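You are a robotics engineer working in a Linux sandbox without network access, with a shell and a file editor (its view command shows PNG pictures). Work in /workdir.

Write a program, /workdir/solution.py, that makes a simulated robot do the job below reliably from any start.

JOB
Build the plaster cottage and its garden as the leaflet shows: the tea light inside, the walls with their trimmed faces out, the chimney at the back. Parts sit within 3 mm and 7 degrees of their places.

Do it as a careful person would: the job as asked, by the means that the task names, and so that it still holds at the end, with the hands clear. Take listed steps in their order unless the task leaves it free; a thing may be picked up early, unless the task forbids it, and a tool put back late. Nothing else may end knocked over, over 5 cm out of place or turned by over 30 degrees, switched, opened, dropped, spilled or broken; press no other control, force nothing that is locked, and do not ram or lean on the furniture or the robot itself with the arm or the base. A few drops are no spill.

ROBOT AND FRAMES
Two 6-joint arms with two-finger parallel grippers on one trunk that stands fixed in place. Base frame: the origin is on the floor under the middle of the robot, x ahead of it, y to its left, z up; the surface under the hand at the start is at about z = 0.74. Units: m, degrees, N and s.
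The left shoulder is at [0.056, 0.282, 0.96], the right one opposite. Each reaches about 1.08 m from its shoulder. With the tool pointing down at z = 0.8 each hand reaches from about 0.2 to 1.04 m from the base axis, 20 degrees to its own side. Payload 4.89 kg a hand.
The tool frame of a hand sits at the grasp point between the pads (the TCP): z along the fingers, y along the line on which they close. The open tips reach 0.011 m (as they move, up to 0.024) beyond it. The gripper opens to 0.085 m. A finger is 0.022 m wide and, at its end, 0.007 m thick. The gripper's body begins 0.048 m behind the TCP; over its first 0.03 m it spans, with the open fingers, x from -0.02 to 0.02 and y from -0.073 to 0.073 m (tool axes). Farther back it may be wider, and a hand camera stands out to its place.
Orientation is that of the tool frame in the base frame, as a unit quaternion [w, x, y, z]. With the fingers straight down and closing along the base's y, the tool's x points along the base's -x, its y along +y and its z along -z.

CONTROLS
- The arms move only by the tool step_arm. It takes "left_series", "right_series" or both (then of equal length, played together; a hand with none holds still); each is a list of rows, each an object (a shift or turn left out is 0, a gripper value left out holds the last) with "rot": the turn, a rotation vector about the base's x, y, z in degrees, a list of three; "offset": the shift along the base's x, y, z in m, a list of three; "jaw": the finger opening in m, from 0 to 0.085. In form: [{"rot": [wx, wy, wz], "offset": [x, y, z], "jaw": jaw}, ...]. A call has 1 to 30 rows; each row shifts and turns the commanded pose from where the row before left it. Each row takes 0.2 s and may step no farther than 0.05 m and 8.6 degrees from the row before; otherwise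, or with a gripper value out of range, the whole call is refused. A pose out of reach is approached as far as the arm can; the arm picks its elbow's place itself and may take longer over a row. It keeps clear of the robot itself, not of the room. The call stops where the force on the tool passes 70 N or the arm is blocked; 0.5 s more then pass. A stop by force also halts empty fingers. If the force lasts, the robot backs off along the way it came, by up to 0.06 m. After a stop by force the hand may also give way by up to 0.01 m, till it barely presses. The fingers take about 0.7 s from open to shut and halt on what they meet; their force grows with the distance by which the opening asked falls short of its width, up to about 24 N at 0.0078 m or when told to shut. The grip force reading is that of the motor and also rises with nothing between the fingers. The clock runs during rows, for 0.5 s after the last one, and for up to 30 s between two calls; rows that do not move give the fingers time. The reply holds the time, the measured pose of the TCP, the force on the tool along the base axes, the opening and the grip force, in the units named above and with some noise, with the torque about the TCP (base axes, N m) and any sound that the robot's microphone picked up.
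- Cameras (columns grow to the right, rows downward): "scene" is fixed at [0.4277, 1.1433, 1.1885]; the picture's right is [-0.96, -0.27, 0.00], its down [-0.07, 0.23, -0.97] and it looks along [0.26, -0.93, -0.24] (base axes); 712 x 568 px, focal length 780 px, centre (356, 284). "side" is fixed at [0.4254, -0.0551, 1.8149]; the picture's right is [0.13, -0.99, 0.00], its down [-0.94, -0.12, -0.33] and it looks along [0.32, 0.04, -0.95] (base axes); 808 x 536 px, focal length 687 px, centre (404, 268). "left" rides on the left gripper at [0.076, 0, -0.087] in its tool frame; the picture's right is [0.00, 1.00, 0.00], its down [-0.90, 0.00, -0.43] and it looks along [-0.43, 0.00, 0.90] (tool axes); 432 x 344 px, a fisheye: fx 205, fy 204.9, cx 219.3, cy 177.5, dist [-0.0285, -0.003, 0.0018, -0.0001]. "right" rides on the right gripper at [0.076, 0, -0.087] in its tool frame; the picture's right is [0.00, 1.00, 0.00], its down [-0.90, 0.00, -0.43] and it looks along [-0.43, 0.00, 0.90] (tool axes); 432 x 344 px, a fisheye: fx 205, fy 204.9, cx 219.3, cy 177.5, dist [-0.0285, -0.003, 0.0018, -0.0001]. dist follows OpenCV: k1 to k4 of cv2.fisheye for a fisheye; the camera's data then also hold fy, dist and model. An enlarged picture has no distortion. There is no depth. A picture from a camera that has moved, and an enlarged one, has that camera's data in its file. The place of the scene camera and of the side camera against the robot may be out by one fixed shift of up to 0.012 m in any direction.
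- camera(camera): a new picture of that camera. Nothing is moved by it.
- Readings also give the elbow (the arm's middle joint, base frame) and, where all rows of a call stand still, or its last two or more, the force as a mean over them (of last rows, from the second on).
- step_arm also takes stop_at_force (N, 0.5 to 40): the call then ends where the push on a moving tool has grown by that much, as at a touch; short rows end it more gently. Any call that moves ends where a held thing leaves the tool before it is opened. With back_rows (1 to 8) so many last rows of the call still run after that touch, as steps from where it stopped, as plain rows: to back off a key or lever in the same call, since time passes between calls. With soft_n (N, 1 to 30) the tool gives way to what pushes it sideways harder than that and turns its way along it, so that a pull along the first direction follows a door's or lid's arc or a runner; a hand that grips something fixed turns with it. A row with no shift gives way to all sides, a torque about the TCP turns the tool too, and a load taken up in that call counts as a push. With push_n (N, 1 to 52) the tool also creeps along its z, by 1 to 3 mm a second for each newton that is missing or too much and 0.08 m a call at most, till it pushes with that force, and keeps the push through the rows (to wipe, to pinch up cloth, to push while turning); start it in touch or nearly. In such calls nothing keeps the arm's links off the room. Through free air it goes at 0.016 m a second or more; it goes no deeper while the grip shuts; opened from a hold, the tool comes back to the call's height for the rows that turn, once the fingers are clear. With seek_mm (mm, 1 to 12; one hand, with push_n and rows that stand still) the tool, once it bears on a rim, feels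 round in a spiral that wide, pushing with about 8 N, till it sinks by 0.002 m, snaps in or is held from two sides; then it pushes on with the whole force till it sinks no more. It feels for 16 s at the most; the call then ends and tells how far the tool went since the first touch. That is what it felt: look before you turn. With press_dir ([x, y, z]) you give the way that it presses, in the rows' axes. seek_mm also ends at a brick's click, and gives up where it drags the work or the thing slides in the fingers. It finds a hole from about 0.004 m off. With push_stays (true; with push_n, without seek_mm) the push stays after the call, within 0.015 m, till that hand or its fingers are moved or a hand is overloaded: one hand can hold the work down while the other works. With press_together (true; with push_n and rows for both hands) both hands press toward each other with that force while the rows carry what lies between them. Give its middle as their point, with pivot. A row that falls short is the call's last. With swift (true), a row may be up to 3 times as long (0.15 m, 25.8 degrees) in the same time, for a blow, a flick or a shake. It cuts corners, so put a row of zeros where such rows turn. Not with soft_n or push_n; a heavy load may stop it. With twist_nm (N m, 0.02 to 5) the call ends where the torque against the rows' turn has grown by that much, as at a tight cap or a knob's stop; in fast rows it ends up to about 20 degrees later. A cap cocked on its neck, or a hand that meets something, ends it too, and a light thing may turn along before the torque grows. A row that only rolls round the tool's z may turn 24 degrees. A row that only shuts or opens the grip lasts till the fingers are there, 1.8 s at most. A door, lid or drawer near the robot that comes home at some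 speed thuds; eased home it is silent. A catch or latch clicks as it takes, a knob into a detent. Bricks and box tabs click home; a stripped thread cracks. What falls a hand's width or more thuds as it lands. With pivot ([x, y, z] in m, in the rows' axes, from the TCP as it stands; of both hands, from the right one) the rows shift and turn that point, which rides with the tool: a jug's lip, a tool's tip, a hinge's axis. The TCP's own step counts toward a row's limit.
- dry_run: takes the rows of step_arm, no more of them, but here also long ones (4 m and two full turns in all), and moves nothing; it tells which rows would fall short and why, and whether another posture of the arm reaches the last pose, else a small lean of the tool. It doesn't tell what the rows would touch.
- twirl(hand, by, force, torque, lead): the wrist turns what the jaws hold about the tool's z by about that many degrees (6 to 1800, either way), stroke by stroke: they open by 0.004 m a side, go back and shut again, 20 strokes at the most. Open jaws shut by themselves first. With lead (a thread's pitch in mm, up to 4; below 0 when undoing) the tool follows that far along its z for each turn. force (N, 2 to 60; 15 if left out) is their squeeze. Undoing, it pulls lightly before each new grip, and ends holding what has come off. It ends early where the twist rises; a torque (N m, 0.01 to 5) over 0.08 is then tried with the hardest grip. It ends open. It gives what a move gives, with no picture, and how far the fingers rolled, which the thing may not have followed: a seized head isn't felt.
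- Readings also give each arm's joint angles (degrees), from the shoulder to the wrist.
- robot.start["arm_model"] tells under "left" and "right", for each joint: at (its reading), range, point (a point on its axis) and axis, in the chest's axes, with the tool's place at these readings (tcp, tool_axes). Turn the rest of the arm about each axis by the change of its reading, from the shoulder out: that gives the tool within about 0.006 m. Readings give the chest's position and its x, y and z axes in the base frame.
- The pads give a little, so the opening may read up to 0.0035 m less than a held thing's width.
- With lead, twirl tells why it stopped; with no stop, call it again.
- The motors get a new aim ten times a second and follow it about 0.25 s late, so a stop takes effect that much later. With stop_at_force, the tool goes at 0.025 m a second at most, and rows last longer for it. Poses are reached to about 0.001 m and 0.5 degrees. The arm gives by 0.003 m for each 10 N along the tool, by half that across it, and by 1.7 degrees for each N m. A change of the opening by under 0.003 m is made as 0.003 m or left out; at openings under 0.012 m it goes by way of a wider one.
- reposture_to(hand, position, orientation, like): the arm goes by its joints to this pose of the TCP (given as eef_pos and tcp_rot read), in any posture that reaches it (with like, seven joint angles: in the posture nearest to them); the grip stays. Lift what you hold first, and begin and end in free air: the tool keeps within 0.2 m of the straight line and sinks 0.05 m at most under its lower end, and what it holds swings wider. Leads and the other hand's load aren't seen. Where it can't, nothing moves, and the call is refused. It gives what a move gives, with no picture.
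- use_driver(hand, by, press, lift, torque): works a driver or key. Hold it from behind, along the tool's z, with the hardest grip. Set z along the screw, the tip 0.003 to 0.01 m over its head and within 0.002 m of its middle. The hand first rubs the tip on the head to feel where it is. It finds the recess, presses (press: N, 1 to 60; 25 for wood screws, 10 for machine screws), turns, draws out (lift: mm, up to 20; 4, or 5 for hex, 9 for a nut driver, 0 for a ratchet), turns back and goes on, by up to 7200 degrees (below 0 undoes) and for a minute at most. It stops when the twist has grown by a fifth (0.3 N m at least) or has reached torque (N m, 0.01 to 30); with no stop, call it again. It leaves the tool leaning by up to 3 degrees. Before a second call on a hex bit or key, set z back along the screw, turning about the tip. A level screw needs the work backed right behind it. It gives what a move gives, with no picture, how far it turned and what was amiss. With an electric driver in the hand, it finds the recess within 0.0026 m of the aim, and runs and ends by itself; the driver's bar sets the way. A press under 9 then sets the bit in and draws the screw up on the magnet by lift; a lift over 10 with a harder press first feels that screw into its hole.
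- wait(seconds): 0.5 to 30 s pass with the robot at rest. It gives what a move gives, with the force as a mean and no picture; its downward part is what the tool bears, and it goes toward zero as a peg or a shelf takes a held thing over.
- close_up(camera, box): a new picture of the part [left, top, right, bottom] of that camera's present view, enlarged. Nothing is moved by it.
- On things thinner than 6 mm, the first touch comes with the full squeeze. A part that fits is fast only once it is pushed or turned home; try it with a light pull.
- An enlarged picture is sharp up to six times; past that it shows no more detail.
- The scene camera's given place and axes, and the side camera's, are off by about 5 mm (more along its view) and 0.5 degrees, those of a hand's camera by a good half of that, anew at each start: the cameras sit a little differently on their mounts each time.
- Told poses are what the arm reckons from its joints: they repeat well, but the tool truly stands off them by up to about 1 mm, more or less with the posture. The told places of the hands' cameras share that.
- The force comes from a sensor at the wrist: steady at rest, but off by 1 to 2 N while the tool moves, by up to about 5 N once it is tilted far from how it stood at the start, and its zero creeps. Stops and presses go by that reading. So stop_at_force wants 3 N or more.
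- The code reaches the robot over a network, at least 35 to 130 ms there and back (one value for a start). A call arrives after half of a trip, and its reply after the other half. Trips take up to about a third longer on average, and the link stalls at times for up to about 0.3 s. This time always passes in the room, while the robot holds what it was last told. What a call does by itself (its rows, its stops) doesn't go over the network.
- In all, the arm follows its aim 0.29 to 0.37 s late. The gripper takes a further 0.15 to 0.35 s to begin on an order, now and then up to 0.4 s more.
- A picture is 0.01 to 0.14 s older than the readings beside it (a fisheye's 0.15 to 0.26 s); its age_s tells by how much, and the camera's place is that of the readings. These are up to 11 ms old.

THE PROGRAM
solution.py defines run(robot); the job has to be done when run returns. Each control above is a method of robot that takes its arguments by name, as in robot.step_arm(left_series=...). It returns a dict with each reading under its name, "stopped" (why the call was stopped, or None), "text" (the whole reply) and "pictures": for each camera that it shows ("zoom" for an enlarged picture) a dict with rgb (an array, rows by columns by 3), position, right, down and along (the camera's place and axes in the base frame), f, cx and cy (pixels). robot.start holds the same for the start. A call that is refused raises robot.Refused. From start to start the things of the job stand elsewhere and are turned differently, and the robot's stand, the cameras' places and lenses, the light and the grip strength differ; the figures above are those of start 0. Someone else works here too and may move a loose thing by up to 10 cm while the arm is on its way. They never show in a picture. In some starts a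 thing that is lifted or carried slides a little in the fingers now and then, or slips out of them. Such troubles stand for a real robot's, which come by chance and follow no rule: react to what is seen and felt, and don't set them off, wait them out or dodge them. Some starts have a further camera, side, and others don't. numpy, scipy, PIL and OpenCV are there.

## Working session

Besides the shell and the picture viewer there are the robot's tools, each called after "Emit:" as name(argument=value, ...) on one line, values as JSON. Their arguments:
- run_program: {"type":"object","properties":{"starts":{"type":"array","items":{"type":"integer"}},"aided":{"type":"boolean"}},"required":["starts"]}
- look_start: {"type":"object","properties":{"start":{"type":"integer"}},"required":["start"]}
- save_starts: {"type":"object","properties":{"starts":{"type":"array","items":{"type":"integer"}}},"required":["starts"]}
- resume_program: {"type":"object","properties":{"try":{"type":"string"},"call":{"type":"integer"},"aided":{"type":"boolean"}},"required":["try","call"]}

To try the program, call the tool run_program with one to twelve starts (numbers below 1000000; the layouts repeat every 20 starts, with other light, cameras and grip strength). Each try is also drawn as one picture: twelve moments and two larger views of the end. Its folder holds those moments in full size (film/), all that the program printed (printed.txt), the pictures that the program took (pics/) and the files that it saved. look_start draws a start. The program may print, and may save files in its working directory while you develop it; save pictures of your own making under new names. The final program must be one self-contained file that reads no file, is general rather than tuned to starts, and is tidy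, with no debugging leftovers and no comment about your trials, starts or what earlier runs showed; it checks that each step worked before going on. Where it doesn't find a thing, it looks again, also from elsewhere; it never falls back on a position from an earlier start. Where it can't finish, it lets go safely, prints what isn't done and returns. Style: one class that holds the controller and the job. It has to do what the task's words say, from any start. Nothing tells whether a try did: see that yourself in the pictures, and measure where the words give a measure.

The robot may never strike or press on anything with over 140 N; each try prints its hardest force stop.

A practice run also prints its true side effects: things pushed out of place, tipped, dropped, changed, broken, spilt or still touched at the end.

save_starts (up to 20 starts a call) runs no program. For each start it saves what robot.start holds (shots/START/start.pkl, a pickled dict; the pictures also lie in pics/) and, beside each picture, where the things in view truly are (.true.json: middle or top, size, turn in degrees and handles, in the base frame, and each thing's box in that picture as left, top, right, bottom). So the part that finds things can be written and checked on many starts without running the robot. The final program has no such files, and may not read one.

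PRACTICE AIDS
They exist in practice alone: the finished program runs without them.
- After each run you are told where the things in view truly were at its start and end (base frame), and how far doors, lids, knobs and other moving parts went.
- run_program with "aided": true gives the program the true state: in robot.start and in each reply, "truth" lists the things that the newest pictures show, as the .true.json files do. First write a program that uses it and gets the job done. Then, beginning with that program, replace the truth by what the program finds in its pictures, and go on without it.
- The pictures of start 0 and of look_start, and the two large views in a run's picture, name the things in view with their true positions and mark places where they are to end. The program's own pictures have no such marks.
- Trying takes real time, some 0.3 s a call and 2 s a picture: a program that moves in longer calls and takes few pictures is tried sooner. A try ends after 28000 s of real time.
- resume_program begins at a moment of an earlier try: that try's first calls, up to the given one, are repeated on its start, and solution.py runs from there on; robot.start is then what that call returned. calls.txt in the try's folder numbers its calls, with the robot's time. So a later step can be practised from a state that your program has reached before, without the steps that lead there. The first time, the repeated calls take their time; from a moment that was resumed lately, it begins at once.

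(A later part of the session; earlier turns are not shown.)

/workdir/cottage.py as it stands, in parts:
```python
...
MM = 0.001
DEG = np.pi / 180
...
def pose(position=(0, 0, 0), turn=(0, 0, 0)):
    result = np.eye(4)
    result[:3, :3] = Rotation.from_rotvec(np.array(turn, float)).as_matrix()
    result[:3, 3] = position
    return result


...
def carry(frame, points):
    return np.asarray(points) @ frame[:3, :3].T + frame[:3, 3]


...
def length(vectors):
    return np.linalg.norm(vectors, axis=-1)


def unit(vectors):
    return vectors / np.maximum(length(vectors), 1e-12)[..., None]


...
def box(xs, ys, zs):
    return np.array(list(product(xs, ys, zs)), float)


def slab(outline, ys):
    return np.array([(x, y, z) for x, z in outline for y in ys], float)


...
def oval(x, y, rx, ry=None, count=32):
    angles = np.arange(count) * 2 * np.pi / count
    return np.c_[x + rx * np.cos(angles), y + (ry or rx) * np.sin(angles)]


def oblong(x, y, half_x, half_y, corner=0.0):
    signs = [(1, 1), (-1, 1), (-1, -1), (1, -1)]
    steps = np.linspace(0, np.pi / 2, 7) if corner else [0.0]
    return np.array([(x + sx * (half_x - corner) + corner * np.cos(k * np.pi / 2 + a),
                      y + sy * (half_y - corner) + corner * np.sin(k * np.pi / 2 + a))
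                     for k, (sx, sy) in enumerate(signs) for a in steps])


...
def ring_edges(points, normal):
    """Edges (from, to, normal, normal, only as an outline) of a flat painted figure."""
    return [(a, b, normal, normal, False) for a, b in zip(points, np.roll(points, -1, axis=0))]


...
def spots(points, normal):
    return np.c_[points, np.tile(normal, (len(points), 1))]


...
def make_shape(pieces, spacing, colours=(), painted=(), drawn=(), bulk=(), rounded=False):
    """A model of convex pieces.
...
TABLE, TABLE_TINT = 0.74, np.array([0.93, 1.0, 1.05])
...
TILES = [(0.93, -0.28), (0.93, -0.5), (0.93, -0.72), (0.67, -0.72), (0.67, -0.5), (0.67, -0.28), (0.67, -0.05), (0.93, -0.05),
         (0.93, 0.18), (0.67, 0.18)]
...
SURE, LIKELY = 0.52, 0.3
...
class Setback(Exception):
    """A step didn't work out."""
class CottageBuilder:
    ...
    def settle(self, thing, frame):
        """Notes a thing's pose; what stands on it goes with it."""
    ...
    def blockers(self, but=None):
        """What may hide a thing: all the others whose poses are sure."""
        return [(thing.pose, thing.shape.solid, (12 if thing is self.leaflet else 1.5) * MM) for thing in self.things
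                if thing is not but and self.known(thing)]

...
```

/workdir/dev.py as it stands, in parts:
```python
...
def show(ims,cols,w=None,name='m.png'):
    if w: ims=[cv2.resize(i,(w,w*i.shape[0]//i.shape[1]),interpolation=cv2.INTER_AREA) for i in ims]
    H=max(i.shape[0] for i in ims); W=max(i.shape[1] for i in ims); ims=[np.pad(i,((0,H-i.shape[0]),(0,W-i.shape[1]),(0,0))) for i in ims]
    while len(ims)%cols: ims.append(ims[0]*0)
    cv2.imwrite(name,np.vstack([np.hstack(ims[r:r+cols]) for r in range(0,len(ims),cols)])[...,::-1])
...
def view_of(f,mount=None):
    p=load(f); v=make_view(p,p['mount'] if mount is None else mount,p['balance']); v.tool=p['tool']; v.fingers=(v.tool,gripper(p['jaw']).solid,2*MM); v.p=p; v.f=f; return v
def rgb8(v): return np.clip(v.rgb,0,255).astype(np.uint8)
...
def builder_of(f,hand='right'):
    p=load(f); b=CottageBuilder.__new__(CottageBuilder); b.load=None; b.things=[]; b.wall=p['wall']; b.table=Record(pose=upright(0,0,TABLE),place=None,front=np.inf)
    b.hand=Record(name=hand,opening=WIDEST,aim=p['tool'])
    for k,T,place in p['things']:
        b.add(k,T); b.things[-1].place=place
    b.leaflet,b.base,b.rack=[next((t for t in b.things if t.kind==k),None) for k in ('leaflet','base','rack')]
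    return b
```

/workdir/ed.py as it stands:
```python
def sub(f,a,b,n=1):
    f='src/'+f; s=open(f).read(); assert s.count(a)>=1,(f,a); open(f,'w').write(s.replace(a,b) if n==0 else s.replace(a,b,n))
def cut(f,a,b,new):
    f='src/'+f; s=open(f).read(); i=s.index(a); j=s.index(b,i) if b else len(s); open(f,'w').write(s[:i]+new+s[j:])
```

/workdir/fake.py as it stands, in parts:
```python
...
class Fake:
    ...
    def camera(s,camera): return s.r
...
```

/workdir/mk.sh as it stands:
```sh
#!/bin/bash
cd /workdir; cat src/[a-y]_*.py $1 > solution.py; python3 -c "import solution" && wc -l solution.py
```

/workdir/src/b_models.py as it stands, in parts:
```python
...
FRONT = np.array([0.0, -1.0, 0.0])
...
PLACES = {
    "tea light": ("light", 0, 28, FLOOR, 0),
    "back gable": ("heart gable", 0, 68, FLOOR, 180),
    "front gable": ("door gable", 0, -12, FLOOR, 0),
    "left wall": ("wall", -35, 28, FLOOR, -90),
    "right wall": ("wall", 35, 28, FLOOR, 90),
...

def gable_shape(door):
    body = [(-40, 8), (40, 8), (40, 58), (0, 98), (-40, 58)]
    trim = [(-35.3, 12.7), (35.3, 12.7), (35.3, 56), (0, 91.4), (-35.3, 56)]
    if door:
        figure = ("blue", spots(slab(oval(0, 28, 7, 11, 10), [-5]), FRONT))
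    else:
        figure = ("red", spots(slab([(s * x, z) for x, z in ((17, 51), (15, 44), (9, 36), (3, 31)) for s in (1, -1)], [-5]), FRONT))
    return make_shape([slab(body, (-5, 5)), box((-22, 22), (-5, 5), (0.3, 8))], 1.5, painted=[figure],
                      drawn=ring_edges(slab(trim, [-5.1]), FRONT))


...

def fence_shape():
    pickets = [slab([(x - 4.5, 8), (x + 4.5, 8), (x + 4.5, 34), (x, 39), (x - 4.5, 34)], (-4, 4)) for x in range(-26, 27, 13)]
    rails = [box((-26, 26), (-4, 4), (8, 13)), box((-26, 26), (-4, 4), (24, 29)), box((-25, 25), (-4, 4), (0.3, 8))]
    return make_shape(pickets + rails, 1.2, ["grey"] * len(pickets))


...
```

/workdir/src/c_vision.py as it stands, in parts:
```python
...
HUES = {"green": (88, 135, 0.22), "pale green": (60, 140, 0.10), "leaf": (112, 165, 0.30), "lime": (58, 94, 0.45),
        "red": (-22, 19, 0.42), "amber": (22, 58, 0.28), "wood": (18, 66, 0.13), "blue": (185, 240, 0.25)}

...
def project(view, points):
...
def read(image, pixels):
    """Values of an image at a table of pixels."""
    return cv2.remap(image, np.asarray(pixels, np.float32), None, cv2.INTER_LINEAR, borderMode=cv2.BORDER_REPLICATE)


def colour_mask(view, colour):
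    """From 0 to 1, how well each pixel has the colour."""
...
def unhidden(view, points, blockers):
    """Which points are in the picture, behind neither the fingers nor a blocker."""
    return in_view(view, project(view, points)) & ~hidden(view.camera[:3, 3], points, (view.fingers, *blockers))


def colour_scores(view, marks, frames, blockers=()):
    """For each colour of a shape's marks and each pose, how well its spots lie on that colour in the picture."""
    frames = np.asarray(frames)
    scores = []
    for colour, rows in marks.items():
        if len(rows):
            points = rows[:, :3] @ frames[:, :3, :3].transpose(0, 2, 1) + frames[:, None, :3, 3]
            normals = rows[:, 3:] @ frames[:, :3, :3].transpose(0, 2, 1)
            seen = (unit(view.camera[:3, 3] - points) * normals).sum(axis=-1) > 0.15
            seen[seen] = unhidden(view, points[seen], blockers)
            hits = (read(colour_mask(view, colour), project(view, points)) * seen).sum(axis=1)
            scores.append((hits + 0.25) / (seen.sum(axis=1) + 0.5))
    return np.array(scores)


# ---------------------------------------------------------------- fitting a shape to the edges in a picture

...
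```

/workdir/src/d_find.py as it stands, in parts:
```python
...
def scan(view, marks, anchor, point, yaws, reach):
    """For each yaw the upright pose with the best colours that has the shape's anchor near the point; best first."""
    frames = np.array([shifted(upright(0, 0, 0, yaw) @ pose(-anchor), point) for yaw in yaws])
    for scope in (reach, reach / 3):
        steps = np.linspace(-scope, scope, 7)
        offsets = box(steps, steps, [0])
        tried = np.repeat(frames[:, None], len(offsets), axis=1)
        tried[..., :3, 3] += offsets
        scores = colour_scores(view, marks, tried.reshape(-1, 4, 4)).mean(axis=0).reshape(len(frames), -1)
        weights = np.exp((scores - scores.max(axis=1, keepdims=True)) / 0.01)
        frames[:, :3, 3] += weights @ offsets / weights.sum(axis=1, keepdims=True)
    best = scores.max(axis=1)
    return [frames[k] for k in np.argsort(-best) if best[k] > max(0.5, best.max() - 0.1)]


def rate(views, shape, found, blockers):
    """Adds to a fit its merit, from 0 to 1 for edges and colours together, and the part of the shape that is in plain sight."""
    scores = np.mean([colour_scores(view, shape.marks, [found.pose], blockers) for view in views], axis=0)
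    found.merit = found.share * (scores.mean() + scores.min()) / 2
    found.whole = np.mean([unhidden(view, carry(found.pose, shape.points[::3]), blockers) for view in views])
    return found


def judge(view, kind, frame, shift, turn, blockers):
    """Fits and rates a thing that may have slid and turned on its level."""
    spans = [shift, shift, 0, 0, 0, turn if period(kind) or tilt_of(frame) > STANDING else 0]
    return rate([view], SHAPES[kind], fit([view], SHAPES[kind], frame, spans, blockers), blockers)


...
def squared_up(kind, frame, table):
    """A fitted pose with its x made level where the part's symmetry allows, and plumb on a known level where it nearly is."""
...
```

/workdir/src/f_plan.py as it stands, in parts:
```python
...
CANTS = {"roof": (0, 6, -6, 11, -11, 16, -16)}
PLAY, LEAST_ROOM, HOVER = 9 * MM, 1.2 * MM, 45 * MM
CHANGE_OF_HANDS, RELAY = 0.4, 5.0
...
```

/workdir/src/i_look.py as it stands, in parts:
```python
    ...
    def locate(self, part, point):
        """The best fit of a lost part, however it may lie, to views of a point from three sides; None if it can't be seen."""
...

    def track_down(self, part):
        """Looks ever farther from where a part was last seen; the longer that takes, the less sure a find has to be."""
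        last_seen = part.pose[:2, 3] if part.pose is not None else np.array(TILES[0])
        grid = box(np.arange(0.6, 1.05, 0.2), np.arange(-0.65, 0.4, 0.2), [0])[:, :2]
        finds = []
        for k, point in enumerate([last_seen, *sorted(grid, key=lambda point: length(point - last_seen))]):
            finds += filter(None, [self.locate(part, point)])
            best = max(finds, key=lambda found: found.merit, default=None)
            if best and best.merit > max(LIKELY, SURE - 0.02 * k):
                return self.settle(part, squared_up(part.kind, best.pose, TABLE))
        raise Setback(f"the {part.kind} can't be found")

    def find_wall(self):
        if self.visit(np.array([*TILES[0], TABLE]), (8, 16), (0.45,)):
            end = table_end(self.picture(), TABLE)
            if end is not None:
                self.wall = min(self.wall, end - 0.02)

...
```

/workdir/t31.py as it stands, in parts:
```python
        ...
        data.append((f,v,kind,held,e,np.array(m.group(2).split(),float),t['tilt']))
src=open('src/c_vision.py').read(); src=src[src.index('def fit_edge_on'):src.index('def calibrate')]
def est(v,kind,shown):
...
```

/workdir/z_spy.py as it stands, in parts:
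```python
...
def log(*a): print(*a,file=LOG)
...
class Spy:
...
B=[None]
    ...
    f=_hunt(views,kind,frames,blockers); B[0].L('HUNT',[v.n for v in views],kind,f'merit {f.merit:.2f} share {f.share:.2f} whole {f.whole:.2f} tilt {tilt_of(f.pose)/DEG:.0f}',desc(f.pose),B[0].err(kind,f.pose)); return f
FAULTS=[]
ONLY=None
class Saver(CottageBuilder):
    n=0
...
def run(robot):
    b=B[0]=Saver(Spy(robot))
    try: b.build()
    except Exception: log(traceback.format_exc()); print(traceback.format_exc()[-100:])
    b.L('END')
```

```bash
cd /workdir && grep -n -E "HUNT|LOCATE|MISS|STOP|RECOVER" runs/029_start119/log.txt | cut -c1-190 | head -50; grep -l HUNT runs/*/log.txt | xargs grep -c HUNT
```

```text
84:   STOP 131 stopped in row 3 (right hand): the held thing left the tool; the commanded pose is now the measured one
86:218s c131 r RECOVER NoneType: None
99:241s c146 r MISS wall inspect 1534
100:241s c146 r RECOVER NoneType: None
101:244s c148 r LOCATE wall 0.638 -0.325
102:252s c154 r HUNT [43, 44, 45] wall merit 0.28 share 0.55 whole 0.89 tilt 17 [ 652.6 -213.   748.8   -5.9  -15.9   78.7] err [-99.2 -43.2  -0.3] yaw 178.7 tilt 0
103:252s c154 r LOCATE wall 0.600 -0.250
104:265s c160 r HUNT [46, 47, 48] wall merit 0.28 share 0.55 whole 0.86 tilt 22 [ 659.6 -176.   743.4   -0.6  -21.7   82.9] err [-95.   -8.7  -6.5] yaw -177.1 tilt 0
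105:265s c160 r LOCATE wall 0.600 -0.450
106:279s c166 r HUNT [49, 50, 51] wall merit 0.24 share 0.49 whole 1.00 tilt 11 [ 543.2 -463.9  739.3   -1.8  -10.6  -90. ] err [-206. -296.   -9.] yaw 10.0 tilt 0
107:279s c166 r LOCATE wall 0.800 -0.250
109:293s c172 r HUNT [52, 53, 54] wall merit 0.24 share 0.48 whole 0.82 tilt 31 [ 882.2 -227.8  753.4   -6.6  -29.1   78.9] err [123.9 -57.6   1.5] yaw 178.9 tilt 0
110:293s c172 r LOCATE wall 0.800 -0.450
111:305s c178 r HUNT [55, 56, 57] wall merit 0.15 share 0.48 whole 0.45 tilt 74 [ 804.3 -548.4  742.2  -53.1   14.4  164.2] err [  67.4 -355.3  -25.9] yaw -95.8 tilt 0
112:305s c178 r LOCATE wall 0.600 -0.050
113:319s c184 r HUNT [58, 59, 60] wall merit 0.26 share 0.53 whole 0.93 tilt 26 [673.   54.4 750.   25.1  -3.2 171. ] err [ -63.6 -161.    14.3] yaw -82.0 tilt 90
114:319s c184 r LOCATE wall 0.800 -0.050
115:332s c190 r HUNT [61, 62, 63] wall merit 0.19 share 0.38 whole 0.88 tilt 22 [715.9  49.9 748.5  21.2  -5.2 170.3] err [ -21.7 -163.5   13.5] yaw -82.7 tilt 90
116:332s c190 r LOCATE wall 0.600 -0.650
117:343s c194 r HUNT [64, 65] wall merit 0.26 share 0.51 whole 1.00 tilt 7 [ 541.3 -539.2  744.9   -6.9   -2.1  -90.3] err [-203.7 -368.8   -3.2] yaw 9.7 tilt 0
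118:343s c194 r LOCATE wall 0.800 -0.650
119:350s c198 r HUNT [66, 67] wall merit 0.23 share 0.47 whole 1.00 tilt 26 [ 701.  -726.3  751.7  -24.8   -3.3    1.6] err [ -44.6 -547.1    1. ] yaw 101.6 tilt 0
120:350s c198 r LOCATE wall 1.000 -0.250
121:362s c204 r HUNT [68, 69, 70] wall merit 0.37 share 0.75 whole 0.77 tilt 23 [ 992.8 -212.9  747.3    2.8  -22.1  -82.1] err [237.9 -47.3  -2.8] yaw 17.9 tilt 0
125:370s c208 r MISS wall take 1610
126:370s c208 r RECOVER NoneType: None
127:373s c210 r LOCATE wall 0.990 -0.214
128:381s c216 r HUNT [73, 74, 75] wall merit 0.38 share 0.76 whole 0.85 tilt 22 [ 986.2 -184.6  749.7    6.4  -20.1  102.1] err [232.4 -20.7  -0.1] yaw -157.9 tilt 0
129:381s c216 r LOCATE wall 1.000 -0.250
130:392s c222 r HUNT [76, 77, 78] wall merit 0.38 share 0.81 whole 0.65 tilt 21 [ 995.8 -212.   738.3    2.4  -20.4  -80.8] err [241.7 -46.2 -11.4] yaw 19.2 tilt 0
131:392s c222 r LOCATE wall 1.000 -0.050
132:404s c228 r HUNT [79, 80, 81] wall merit 0.36 share 0.73 whole 0.75 tilt 27 [ 980.6 -142.9  747.8    6.9  -25.1  -79.4] err [224.3  20.7  -3.1] yaw 20.6 tilt 0
133:404s c228 r LOCATE wall 0.800 -0.250
135:416s c234 r HUNT [82, 83, 84] wall merit 0.17 share 0.36 whole 0.65 tilt 18 [ 785.4 -268.6  742.1   18.    -1.9   -9.7] err [  40.5 -110.4   -7.2] yaw 90.3 tilt 0
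136:416s c234 r LOCATE wall 1.000 -0.450
137:428s c240 r HUNT [85, 86, 87] wall merit 0.10 share 0.20 whole 0.98 tilt 9 [ 883.1 -476.3  744.7   -6.     7.2   62.9] err [ 142.6 -306.4   -3.5] yaw 162.9 tilt 0
138:428s c240 r LOCATE wall 0.800 -0.050
139:442s c246 r HUNT [88, 89, 90] wall merit 0.19 share 0.38 whole 0.84 tilt 13 [727.7  48.5 746.4  11.6  -6.3 168.3] err [ -10.3 -160.2   12.8] yaw -84.7 tilt 90
140:442s c246 r LOCATE wall 0.800 -0.450
141:455s c252 r HUNT [91, 92, 93] wall merit 0.15 share 0.30 whole 0.72 tilt 30 [ 805.2 -521.7  755.2  -28.7    2.9  165.7] err [  62.6 -340.6    3.6] yaw -94.3 tilt 0
142:455s c252 r LOCATE wall 1.000 0.150
143:474s c259 l HUNT [94, 95, 96] wall merit 0.18 share 0.35 whole 0.70 tilt 30 [953.2  33.6 748.8  -2.7 -28.1 -84.1] err [ 204.4 -168.1   12.3] yaw 22.9 tilt 90
144:474s c259 l LOCATE wall 0.600 -0.250
145:489s c266 r HUNT [97, 98, 99] wall merit 0.24 share 0.48 whole 0.83 tilt 23 [ 662.7 -168.   742.4   -8.4  -21.    77.9] err [-91.6   3.1  -7.8] yaw 177.9 tilt 0
150:500s c272 r MISS wall take 1610
151:500s c272 r RECOVER NoneType: None
152:503s c274 r LOCATE wall 0.987 -0.186
153:511s c280 r HUNT [103, 104, 105] wall merit 0.36 share 0.75 whole 0.67 tilt 22 [ 990.7 -185.8  743.8    4.   -20.8   99.5] err [236.5 -20.8  -6. ] yaw -160.5 tilt 0
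154:511s c280 r LOCATE wall 1.000 -0.250
155:524s c286 r HUNT [106, 107, 108] wall merit 0.40 share 0.79 whole 0.78 tilt 21 [ 987.7 -185.9  748.4    6.1  -20.1  100.4] err [233.9 -21.9  -1.4] yaw -159.6 tilt 0
runs/020_start13/log.txt:3
runs/027_start104/log.txt:1
runs/027_start12/log.txt:6
runs/029_start114/log.txt:1
runs/029_start117/log.txt:1
runs/029_start118/log.txt:1
runs/029_start119/log.txt:41
```

```bash
cd /workdir && cat t35.py && python3 - <<'E'
from ed import *
cut('c_vision.py','def colour_scores(','# ---------------------------------------------------------------- fitting a shape','''def colour_tally(view, marks, frames, blockers=()):
    """For each colour of a shape's marks and each pose: how many of its spots lie on that colour, and how many are seen."""
    frames = np.asarray(frames)
    tally = []
    for colour, rows in marks.items():
        if len(rows):
            points = rows[:, :3] @ frames[:, :3, :3].transpose(0, 2, 1) + frames[:, None, :3, 3]
            normals = rows[:, 3:] @ frames[:, :3, :3].transpose(0, 2, 1)
            seen = (unit(view.camera[:3, 3] - points) * normals).sum(axis=-1) > 0.15
            seen[seen] = unhidden(view, points[seen], blockers)
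            tally.append([(read(colour_mask(view, colour), project(view, points)) * seen).sum(axis=1), seen.sum(axis=1)])
    return np.swapaxes(tally, 0, 1)


''')
sub('d_find.py','''        scores = colour_scores(view, marks, tried.reshape(-1, 4, 4)).mean(axis=0).reshape(len(frames), -1)
''','''        hits, seen = colour_tally(view, marks, tried.reshape(-1, 4, 4))
        scores = ((hits + 0.25) / (seen + 0.5)).mean(axis=0).reshape(len(frames), -1)
''')
sub('d_find.py','''    scores = np.mean([colour_scores(view, shape.marks, [found.pose], blockers) for view in views], axis=0)
''','''    hits, seen = np.sum([colour_tally(view, shape.marks, [found.pose], blockers) for view in views], axis=0)
    scores = ((hits + 0.25) / (seen + 0.5))[seen >= 3] if seen.max() >= 3 else np.array([0.6])
''')
cut('b_models.py','def gable_shape(','def fence_shape','''def panel_paint(colour, figure, plain):
    """Marks for a cream panel with a coloured figure on its trimmed face alone."""
    return [(colour, spots(slab(figure, [-5]), FRONT)), ("not " + colour, spots(slab(figure, [5]), -FRONT)),
            ("wood", spots(slab(plain, [-5]), FRONT)), ("wood", spots(slab(plain, [5]), -FRONT))]


def gable_shape(door):
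    body = [(-40, 8), (40, 8), (40, 58), (0, 98), (-40, 58)]
    trim = [(-35.3, 12.7), (35.3, 12.7), (35.3, 56), (0, 91.4), (-35.3, 56)]
    heart = [(side * x, z) for x, z in ((17, 51), (15, 44), (9, 36), (3, 31)) for side in (1, -1)]
    plain = [(side * x, z) for x, z in ((19, 21), (27, 21), (27, 31), (28, 41), (28, 51), (15, 66)) for side in (1, -1)]
    painted = panel_paint("blue", oval(0, 28, 7, 11, 10), plain) if door else panel_paint("red", heart, plain)
    return make_shape([slab(body, (-5, 5)), box((-22, 22), (-5, 5), (0.3, 8))], 1.5, painted=painted,
                      drawn=ring_edges(slab(trim, [-5.1]), FRONT))


def wall_shape():
    shutters = [oblong(x, 33, 5.5, 12) for x in (-18.5, 18.5)]
    painted = panel_paint("blue", list(product((-21, -16, 16, 21), (27, 33, 39))), list(product((-29, -15, 0, 15, 29), (13, 51))))
    return make_shape([box((-34, 34), (-5, 5), (8, 56)), box((-18, 18), (-5, 5), (0.3, 8))], 1.5, painted=painted,
                      drawn=[edge for figure in shutters for edge in ring_edges(slab(figure, [-5.1]), FRONT)])


''')
cut('i_look.py','    def track_down(','    def find_wall','''    def track_down(self, part):
        """Looks ever farther from where a part was last seen; a doubtful find counts only when the whole table has no better."""
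        last_seen = part.pose[:2, 3] if part.pose is not None else np.array(TILES[0])
        grid = box(np.arange(0.6, 1.05, 0.2), np.arange(-0.65, 0.4, 0.2), [0])[:, :2]
        best = Record(merit=LIKELY, pose=None)
        for point in [last_seen, *sorted(grid, key=lambda point: length(point - last_seen))]:
            best = max(best, self.locate(part, point) or best, key=lambda found: found.merit)
            if best.merit > SURE:
                break
        if best.pose is None:
            raise Setback(f"the {part.kind} can't be found")
        self.settle(part, squared_up(part.kind, best.pose, TABLE))

''')
E
cat > t42.py <<'E'
# per-colour scores of panels in saved inspection views
from dev import *
import collections
R=collections.defaultdict(list)
for d in sorted(glob.glob('runs/029_start*')+glob.glob('runs/027_start*')+glob.glob('runs/020_start*')):
  L=open(d+'/log.txt').read()
  import re
  for n,kind in re.findall(r'v(\d+) confirm (wall|door gable|heart gable)',L):
    f=d+'/v%03d.pkl'%int(n); v=view_of(f); b=builder_of(f)
    c=[t for t in b.things if t.kind==kind]
    if not c: continue
    t=min(c,key=lambda t:length(project(v,carry(t.pose,t.shape.middle))-v.size/2))
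    r=judge(v,kind,t.pose,2.5*MM,4*DEG,b.blockers(t))
    if r.share<.55: continue
    h,s=colour_tally(v,t.shape.marks,[r.pose],b.blockers(t))
    for col,a,bb in zip(t.shape.marks,h[:,0],s[:,0]):
        if bb>=3: R[kind,col].append(((a+.25)/(bb+.5),f[5:]))
    R[kind,'merit'].append((r.merit,f[5:]))
for k,x in sorted(R.items()):
    x.sort(); print(k,len(x),np.percentile([a for a,_ in x],[0,5,25,50]),[b for _,b in x[:2]])
E
python3 t42.py
```

```text
from dev import *
import re,collections
S=collections.defaultdict(list)
for d in sorted(glob.glob('runs/02[079]_start*')):
    L=open(d+'/log.txt').read()
    for m in re.finditer(r'v(\d+) confirm (wall|heart gable|door gable)  merit \S+ share (0\.[89])',L):
        v=view_of(f'{d}/v{int(m.group(1)):03d}.pkl'); b=builder_of(v.f)
        for t in b.things:
            if t.kind in ('wall','heart gable','door gable'):
                rows=sample_faces(t.shape.pieces[0],200); P=carry(t.pose,rows[:,:3]); N=rows[:,3:]@t.pose[:3,:3].T
                for nm,sel in (('back',rows[:,4]>.9),('rim',np.abs(rows[:,4])<.1),('front',rows[:,4]<-.9)):
                    ok=sel&((unit(v.camera[:3,3]-P)*N).sum(1)>.25); ok[ok]=unhidden(v,P[ok],b.blockers(t))
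                    if ok.sum()>12: S[t.kind[-5:]+' '+nm].append(np.median(read(v.hsv,project(v,P[ok])[None])[0],axis=0))
                    if ok.sum()>12: S['wood score '+t.kind[-5:]+nm].append(np.repeat(read(colour_mask(v,'wood'),project(v,P[ok])[None]).mean(),3))
for k,a in sorted(S.items()):
    a=np.array(a); print(k,len(a),*[np.percentile(a[:,j],[1,10,50,90,99]) for j in range(1 if 'score' in k else 3)])
ims=[]
T=upright(.9903,-.2017,.7479)@pose(turn=(2.3*DEG,-21.4*DEG,0))@upright(0,0,0,-80.4*DEG)
for i in (133,134,135):
    v=view_of(f'runs/029_start119/v{i:03d}.pkl'); b=builder_of(v.f); im=overlay(v,SHAPES['wall'],T,b.blockers(),1)
    for u in visible_edges(v,SHAPES['leaflet'],b.leaflet.pose,())[1]: cv2.circle(im,tuple(u.astype(int)),1,(255,0,0),-1)
    ims.append(im)
show(ims,3)
('door gable', 'blue') 35 [0.77 0.83 0.88 0.88] ['020_start11/v027.pkl', '027_start4/v031.pkl']
('door gable', 'merit') 42 [0.44 0.7  0.84 0.87] ['027_start102/v032.pkl', '029_start119/v031.pkl']
('door gable', 'not blue') 7 [0.98 0.98 0.98 0.98] ['020_start13/v041.pkl', '020_start9/v034.pkl']
('door gable', 'wood') 42 [0.3  0.78 0.98 0.98] ['027_start102/v032.pkl', '029_start119/v031.pkl']
('heart gable', 'merit') 46 [0.46 0.51 0.71 0.85] ['027_start100/v038.pkl', '029_start118/v030.pkl']
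('heart gable', 'not red') 16 [0.97 0.97 0.97 0.97] ['020_start0/v037.pkl', '020_start0/v041.pkl']
('heart gable', 'red') 29 [0.33 0.4  0.59 0.79] ['027_start100/v038.pkl', '029_start118/v030.pkl']
('heart gable', 'wood') 45 [0.74 0.98 0.98 0.98] ['027_start102/v026.pkl', '029_start114/v029.pkl']
('wall', 'blue') 69 [0.96 0.98 0.98 0.98] ['020_start11/v037.pkl', '027_start102/v037.pkl']
('wall', 'merit') 96 [0.34 0.42 0.78 0.89] ['029_start119/v152.pkl', '029_start119/v100.pkl']
('wall', 'not blue') 12 [0.96 0.97 0.98 0.98] ['020_start0/v056.pkl', '020_start9/v044.pkl']
('wall', 'wood') 82 [0.5  0.73 0.91 0.97] ['027_start100/v057.pkl', '029_start118/v046.pkl']
```

```bash
cd /workdir && cat > t43.py <<'E'
from dev import *
ims=[]
for f,kind in (('027_start102/v032','door gable'),('027_start100/v038','heart gable'),('029_start118/v030','heart gable'),('027_start100/v057','wall')):
    f='runs/'+f+'.pkl'; v=view_of(f); b=builder_of(f); c=[t for t in b.things if t.kind==kind]
    t=min(c,key=lambda t:length(project(v,carry(t.pose,t.shape.middle))-v.size/2)); r=judge(v,kind,t.pose,2.5*MM,4*DEG,b.blockers(t))
    im=np.ascontiguousarray(rgb8(v))
    for col,rows in t.shape.marks.items():
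        P=carry(r.pose,rows[:,:3]); ok=(unit(v.camera[:3,3]-P)*(rows[:,3:]@r.pose[:3,:3].T)).sum(1)>.15
        for u in project(v,P[ok]):
            s=read(colour_mask(v,col),u[None,None])[0,0]; cv2.circle(im,tuple(np.rint(u).astype(int)),2,(0,255,0) if s>.5 else (255,0,255),1)
            if s<.5: print(f[5:],col,read(v.hsv,u[None,None])[0,0])
    ims.append(im[60:372,60:372])
show(ims,4,400)
E
python3 t43.py | awk 'NR%3==0'
```

```text
027_start102/v032.pkl wood [ 70.43   0.24 124.31]
027_start102/v032.pkl wood [ 67.02   0.23 133.9 ]
027_start102/v032.pkl wood [ 70.18   0.24 146.78]
027_start100/v038.pkl red [ 24.54   0.49 112.42]
027_start100/v038.pkl red [30.12  0.39 93.78]
029_start118/v030.pkl red [ 25.88   0.46 138.76]
027_start100/v057.pkl wood [ 84.8    0.16 120.67]
027_start100/v057.pkl wood [76.46  0.19 68.54]
```

View /workdir/m.png

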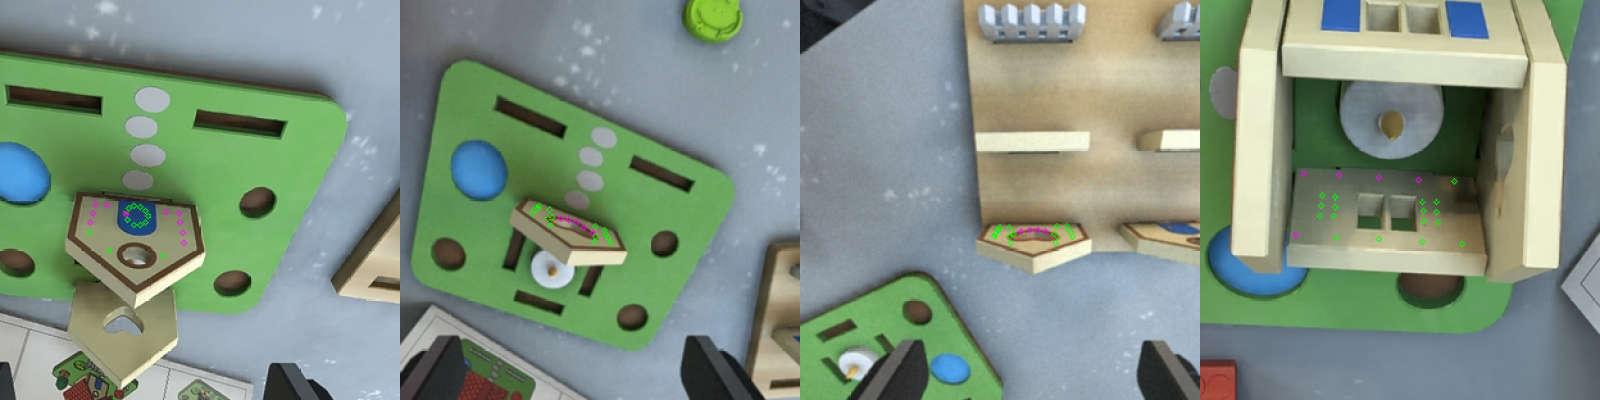

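```bash
cd /workdir && python3 - <<'E'
from ed import *
sub('b_models.py','("wood", spots(slab(plain, [-5]), FRONT)), ("wood", spots(slab(plain, [5]), -FRONT))','("cream", spots(slab(plain, [-5]), FRONT)), ("cream", spots(slab(plain, [5]), -FRONT))')
sub('c_vision.py','''"red": (-22, 19, 0.42), "amber": (22, 58, 0.28), "wood": (18, 66, 0.13), "blue": (185, 240, 0.25)}''','''"red": (-22, 19, 0.42), "amber": (22, 58, 0.28), "wood": (18, 66, 0.13), "cream": (25, 84, 0.13), "blue": (185, 240, 0.25)}''')
s=open('z_spy.py').read()
s=s.replace("FAULTS=[]\n","FAULTS=[]\nINJECT=True\n")
s=s.replace("    b=B[0]=Saver(Spy(robot))\n","""    b=B[0]=Saver(Spy(robot))
    if INJECT:
        rng=np.random.default_rng(int(robot.start['pictures']['left']['rgb'].sum())); names=list(PLACES)
        FAULTS.extend((names[k],float(rng.choice([0,0,.15,.4]))) for k in rng.choice(13,4,replace=False)); log('FAULTS',FAULTS)
""")
open('z_spy.py','w').write(s)
E
python3 t42.py; ./mk.sh z_spy.py; sed -i 's/PLAY, LEAST_ROOM, HOVER = 9 \* MM, 1.2 \* MM, 45 \* MM/PLAY, LEAST_ROOM, HOVER = 9 * MM, 1.2 * MM, 60 * MM/' src/f_plan.py; (python3 t26.py 0 1 2 3 4 5 6 7 8 9 > tmp/p1.txt &  python3 t26.py 10 11 12 13 14 15 16 17 18 19 > tmp/p2.txt; wait); cat tmp/p1.txt tmp/p2.txt
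```

```text
('door gable', 'blue') 35 [0.77 0.83 0.88 0.88] ['020_start11/v027.pkl', '027_start4/v031.pkl']
('door gable', 'cream') 42 [0.8  0.98 0.98 0.98] ['029_start119/v031.pkl', '020_start9/v034.pkl']
('door gable', 'merit') 42 [0.73 0.79 0.85 0.87] ['029_start119/v031.pkl', '020_start11/v027.pkl']
('door gable', 'not blue') 7 [0.98 0.98 0.98 0.98] ['020_start13/v041.pkl', '020_start9/v034.pkl']
('heart gable', 'cream') 45 [0.98 0.98 0.98 0.98] ['020_start0/v033.pkl', '020_start0/v037.pkl']
('heart gable', 'merit') 46 [0.46 0.51 0.72 0.85] ['027_start100/v038.pkl', '029_start118/v030.pkl']
('heart gable', 'not red') 16 [0.97 0.97 0.97 0.97] ['020_start0/v037.pkl', '020_start0/v041.pkl']
('heart gable', 'red') 29 [0.33 0.4  0.59 0.79] ['027_start100/v038.pkl', '029_start118/v030.pkl']
('wall', 'blue') 69 [0.96 0.98 0.98 0.98] ['020_start11/v037.pkl', '027_start102/v037.pkl']
('wall', 'cream') 82 [0.63 0.8  0.95 0.98] ['027_start100/v057.pkl', '029_start118/v054.pkl']
('wall', 'merit') 96 [0.34 0.42 0.8  0.89] ['029_start119/v152.pkl', '029_start119/v100.pkl']
('wall', 'not blue') 12 [0.96 0.97 0.98 0.98] ['020_start0/v056.pkl', '020_start9/v044.pkl']
1942 solution.py
0 16 3s back gable l8*b r2
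1 16 2s front gable r7
2 16 3s roof r17*t r0
3 16 2s 
4 15 2s back gable r8*b r1; right wall l7*r r1; roof r10
5 16 3s back gable r7
6 15 0s back gable FAIL AttributeError("'NoneType' object has no attribute 'pose'")
7 15 3s roof r22*t r1
8 15 3s roof r12*t r0
9 15 2s frog r7
10 16 4s front gable l6; right wall l6*r r1
11 16 2s 
12 16 2s back gable l8*b r1; roof r18*t r0
13 16 2s 
14 16 2s right wall l6*r r1
15 15 2s 
16 15 2s 
17 16 2s 
18 15 3s 
19 15 6s roof r17*t r1; frog r13*t r6
```

```bash
cd /workdir && ./mk.sh z_spy.py
```

```text
1942 solution.py
```

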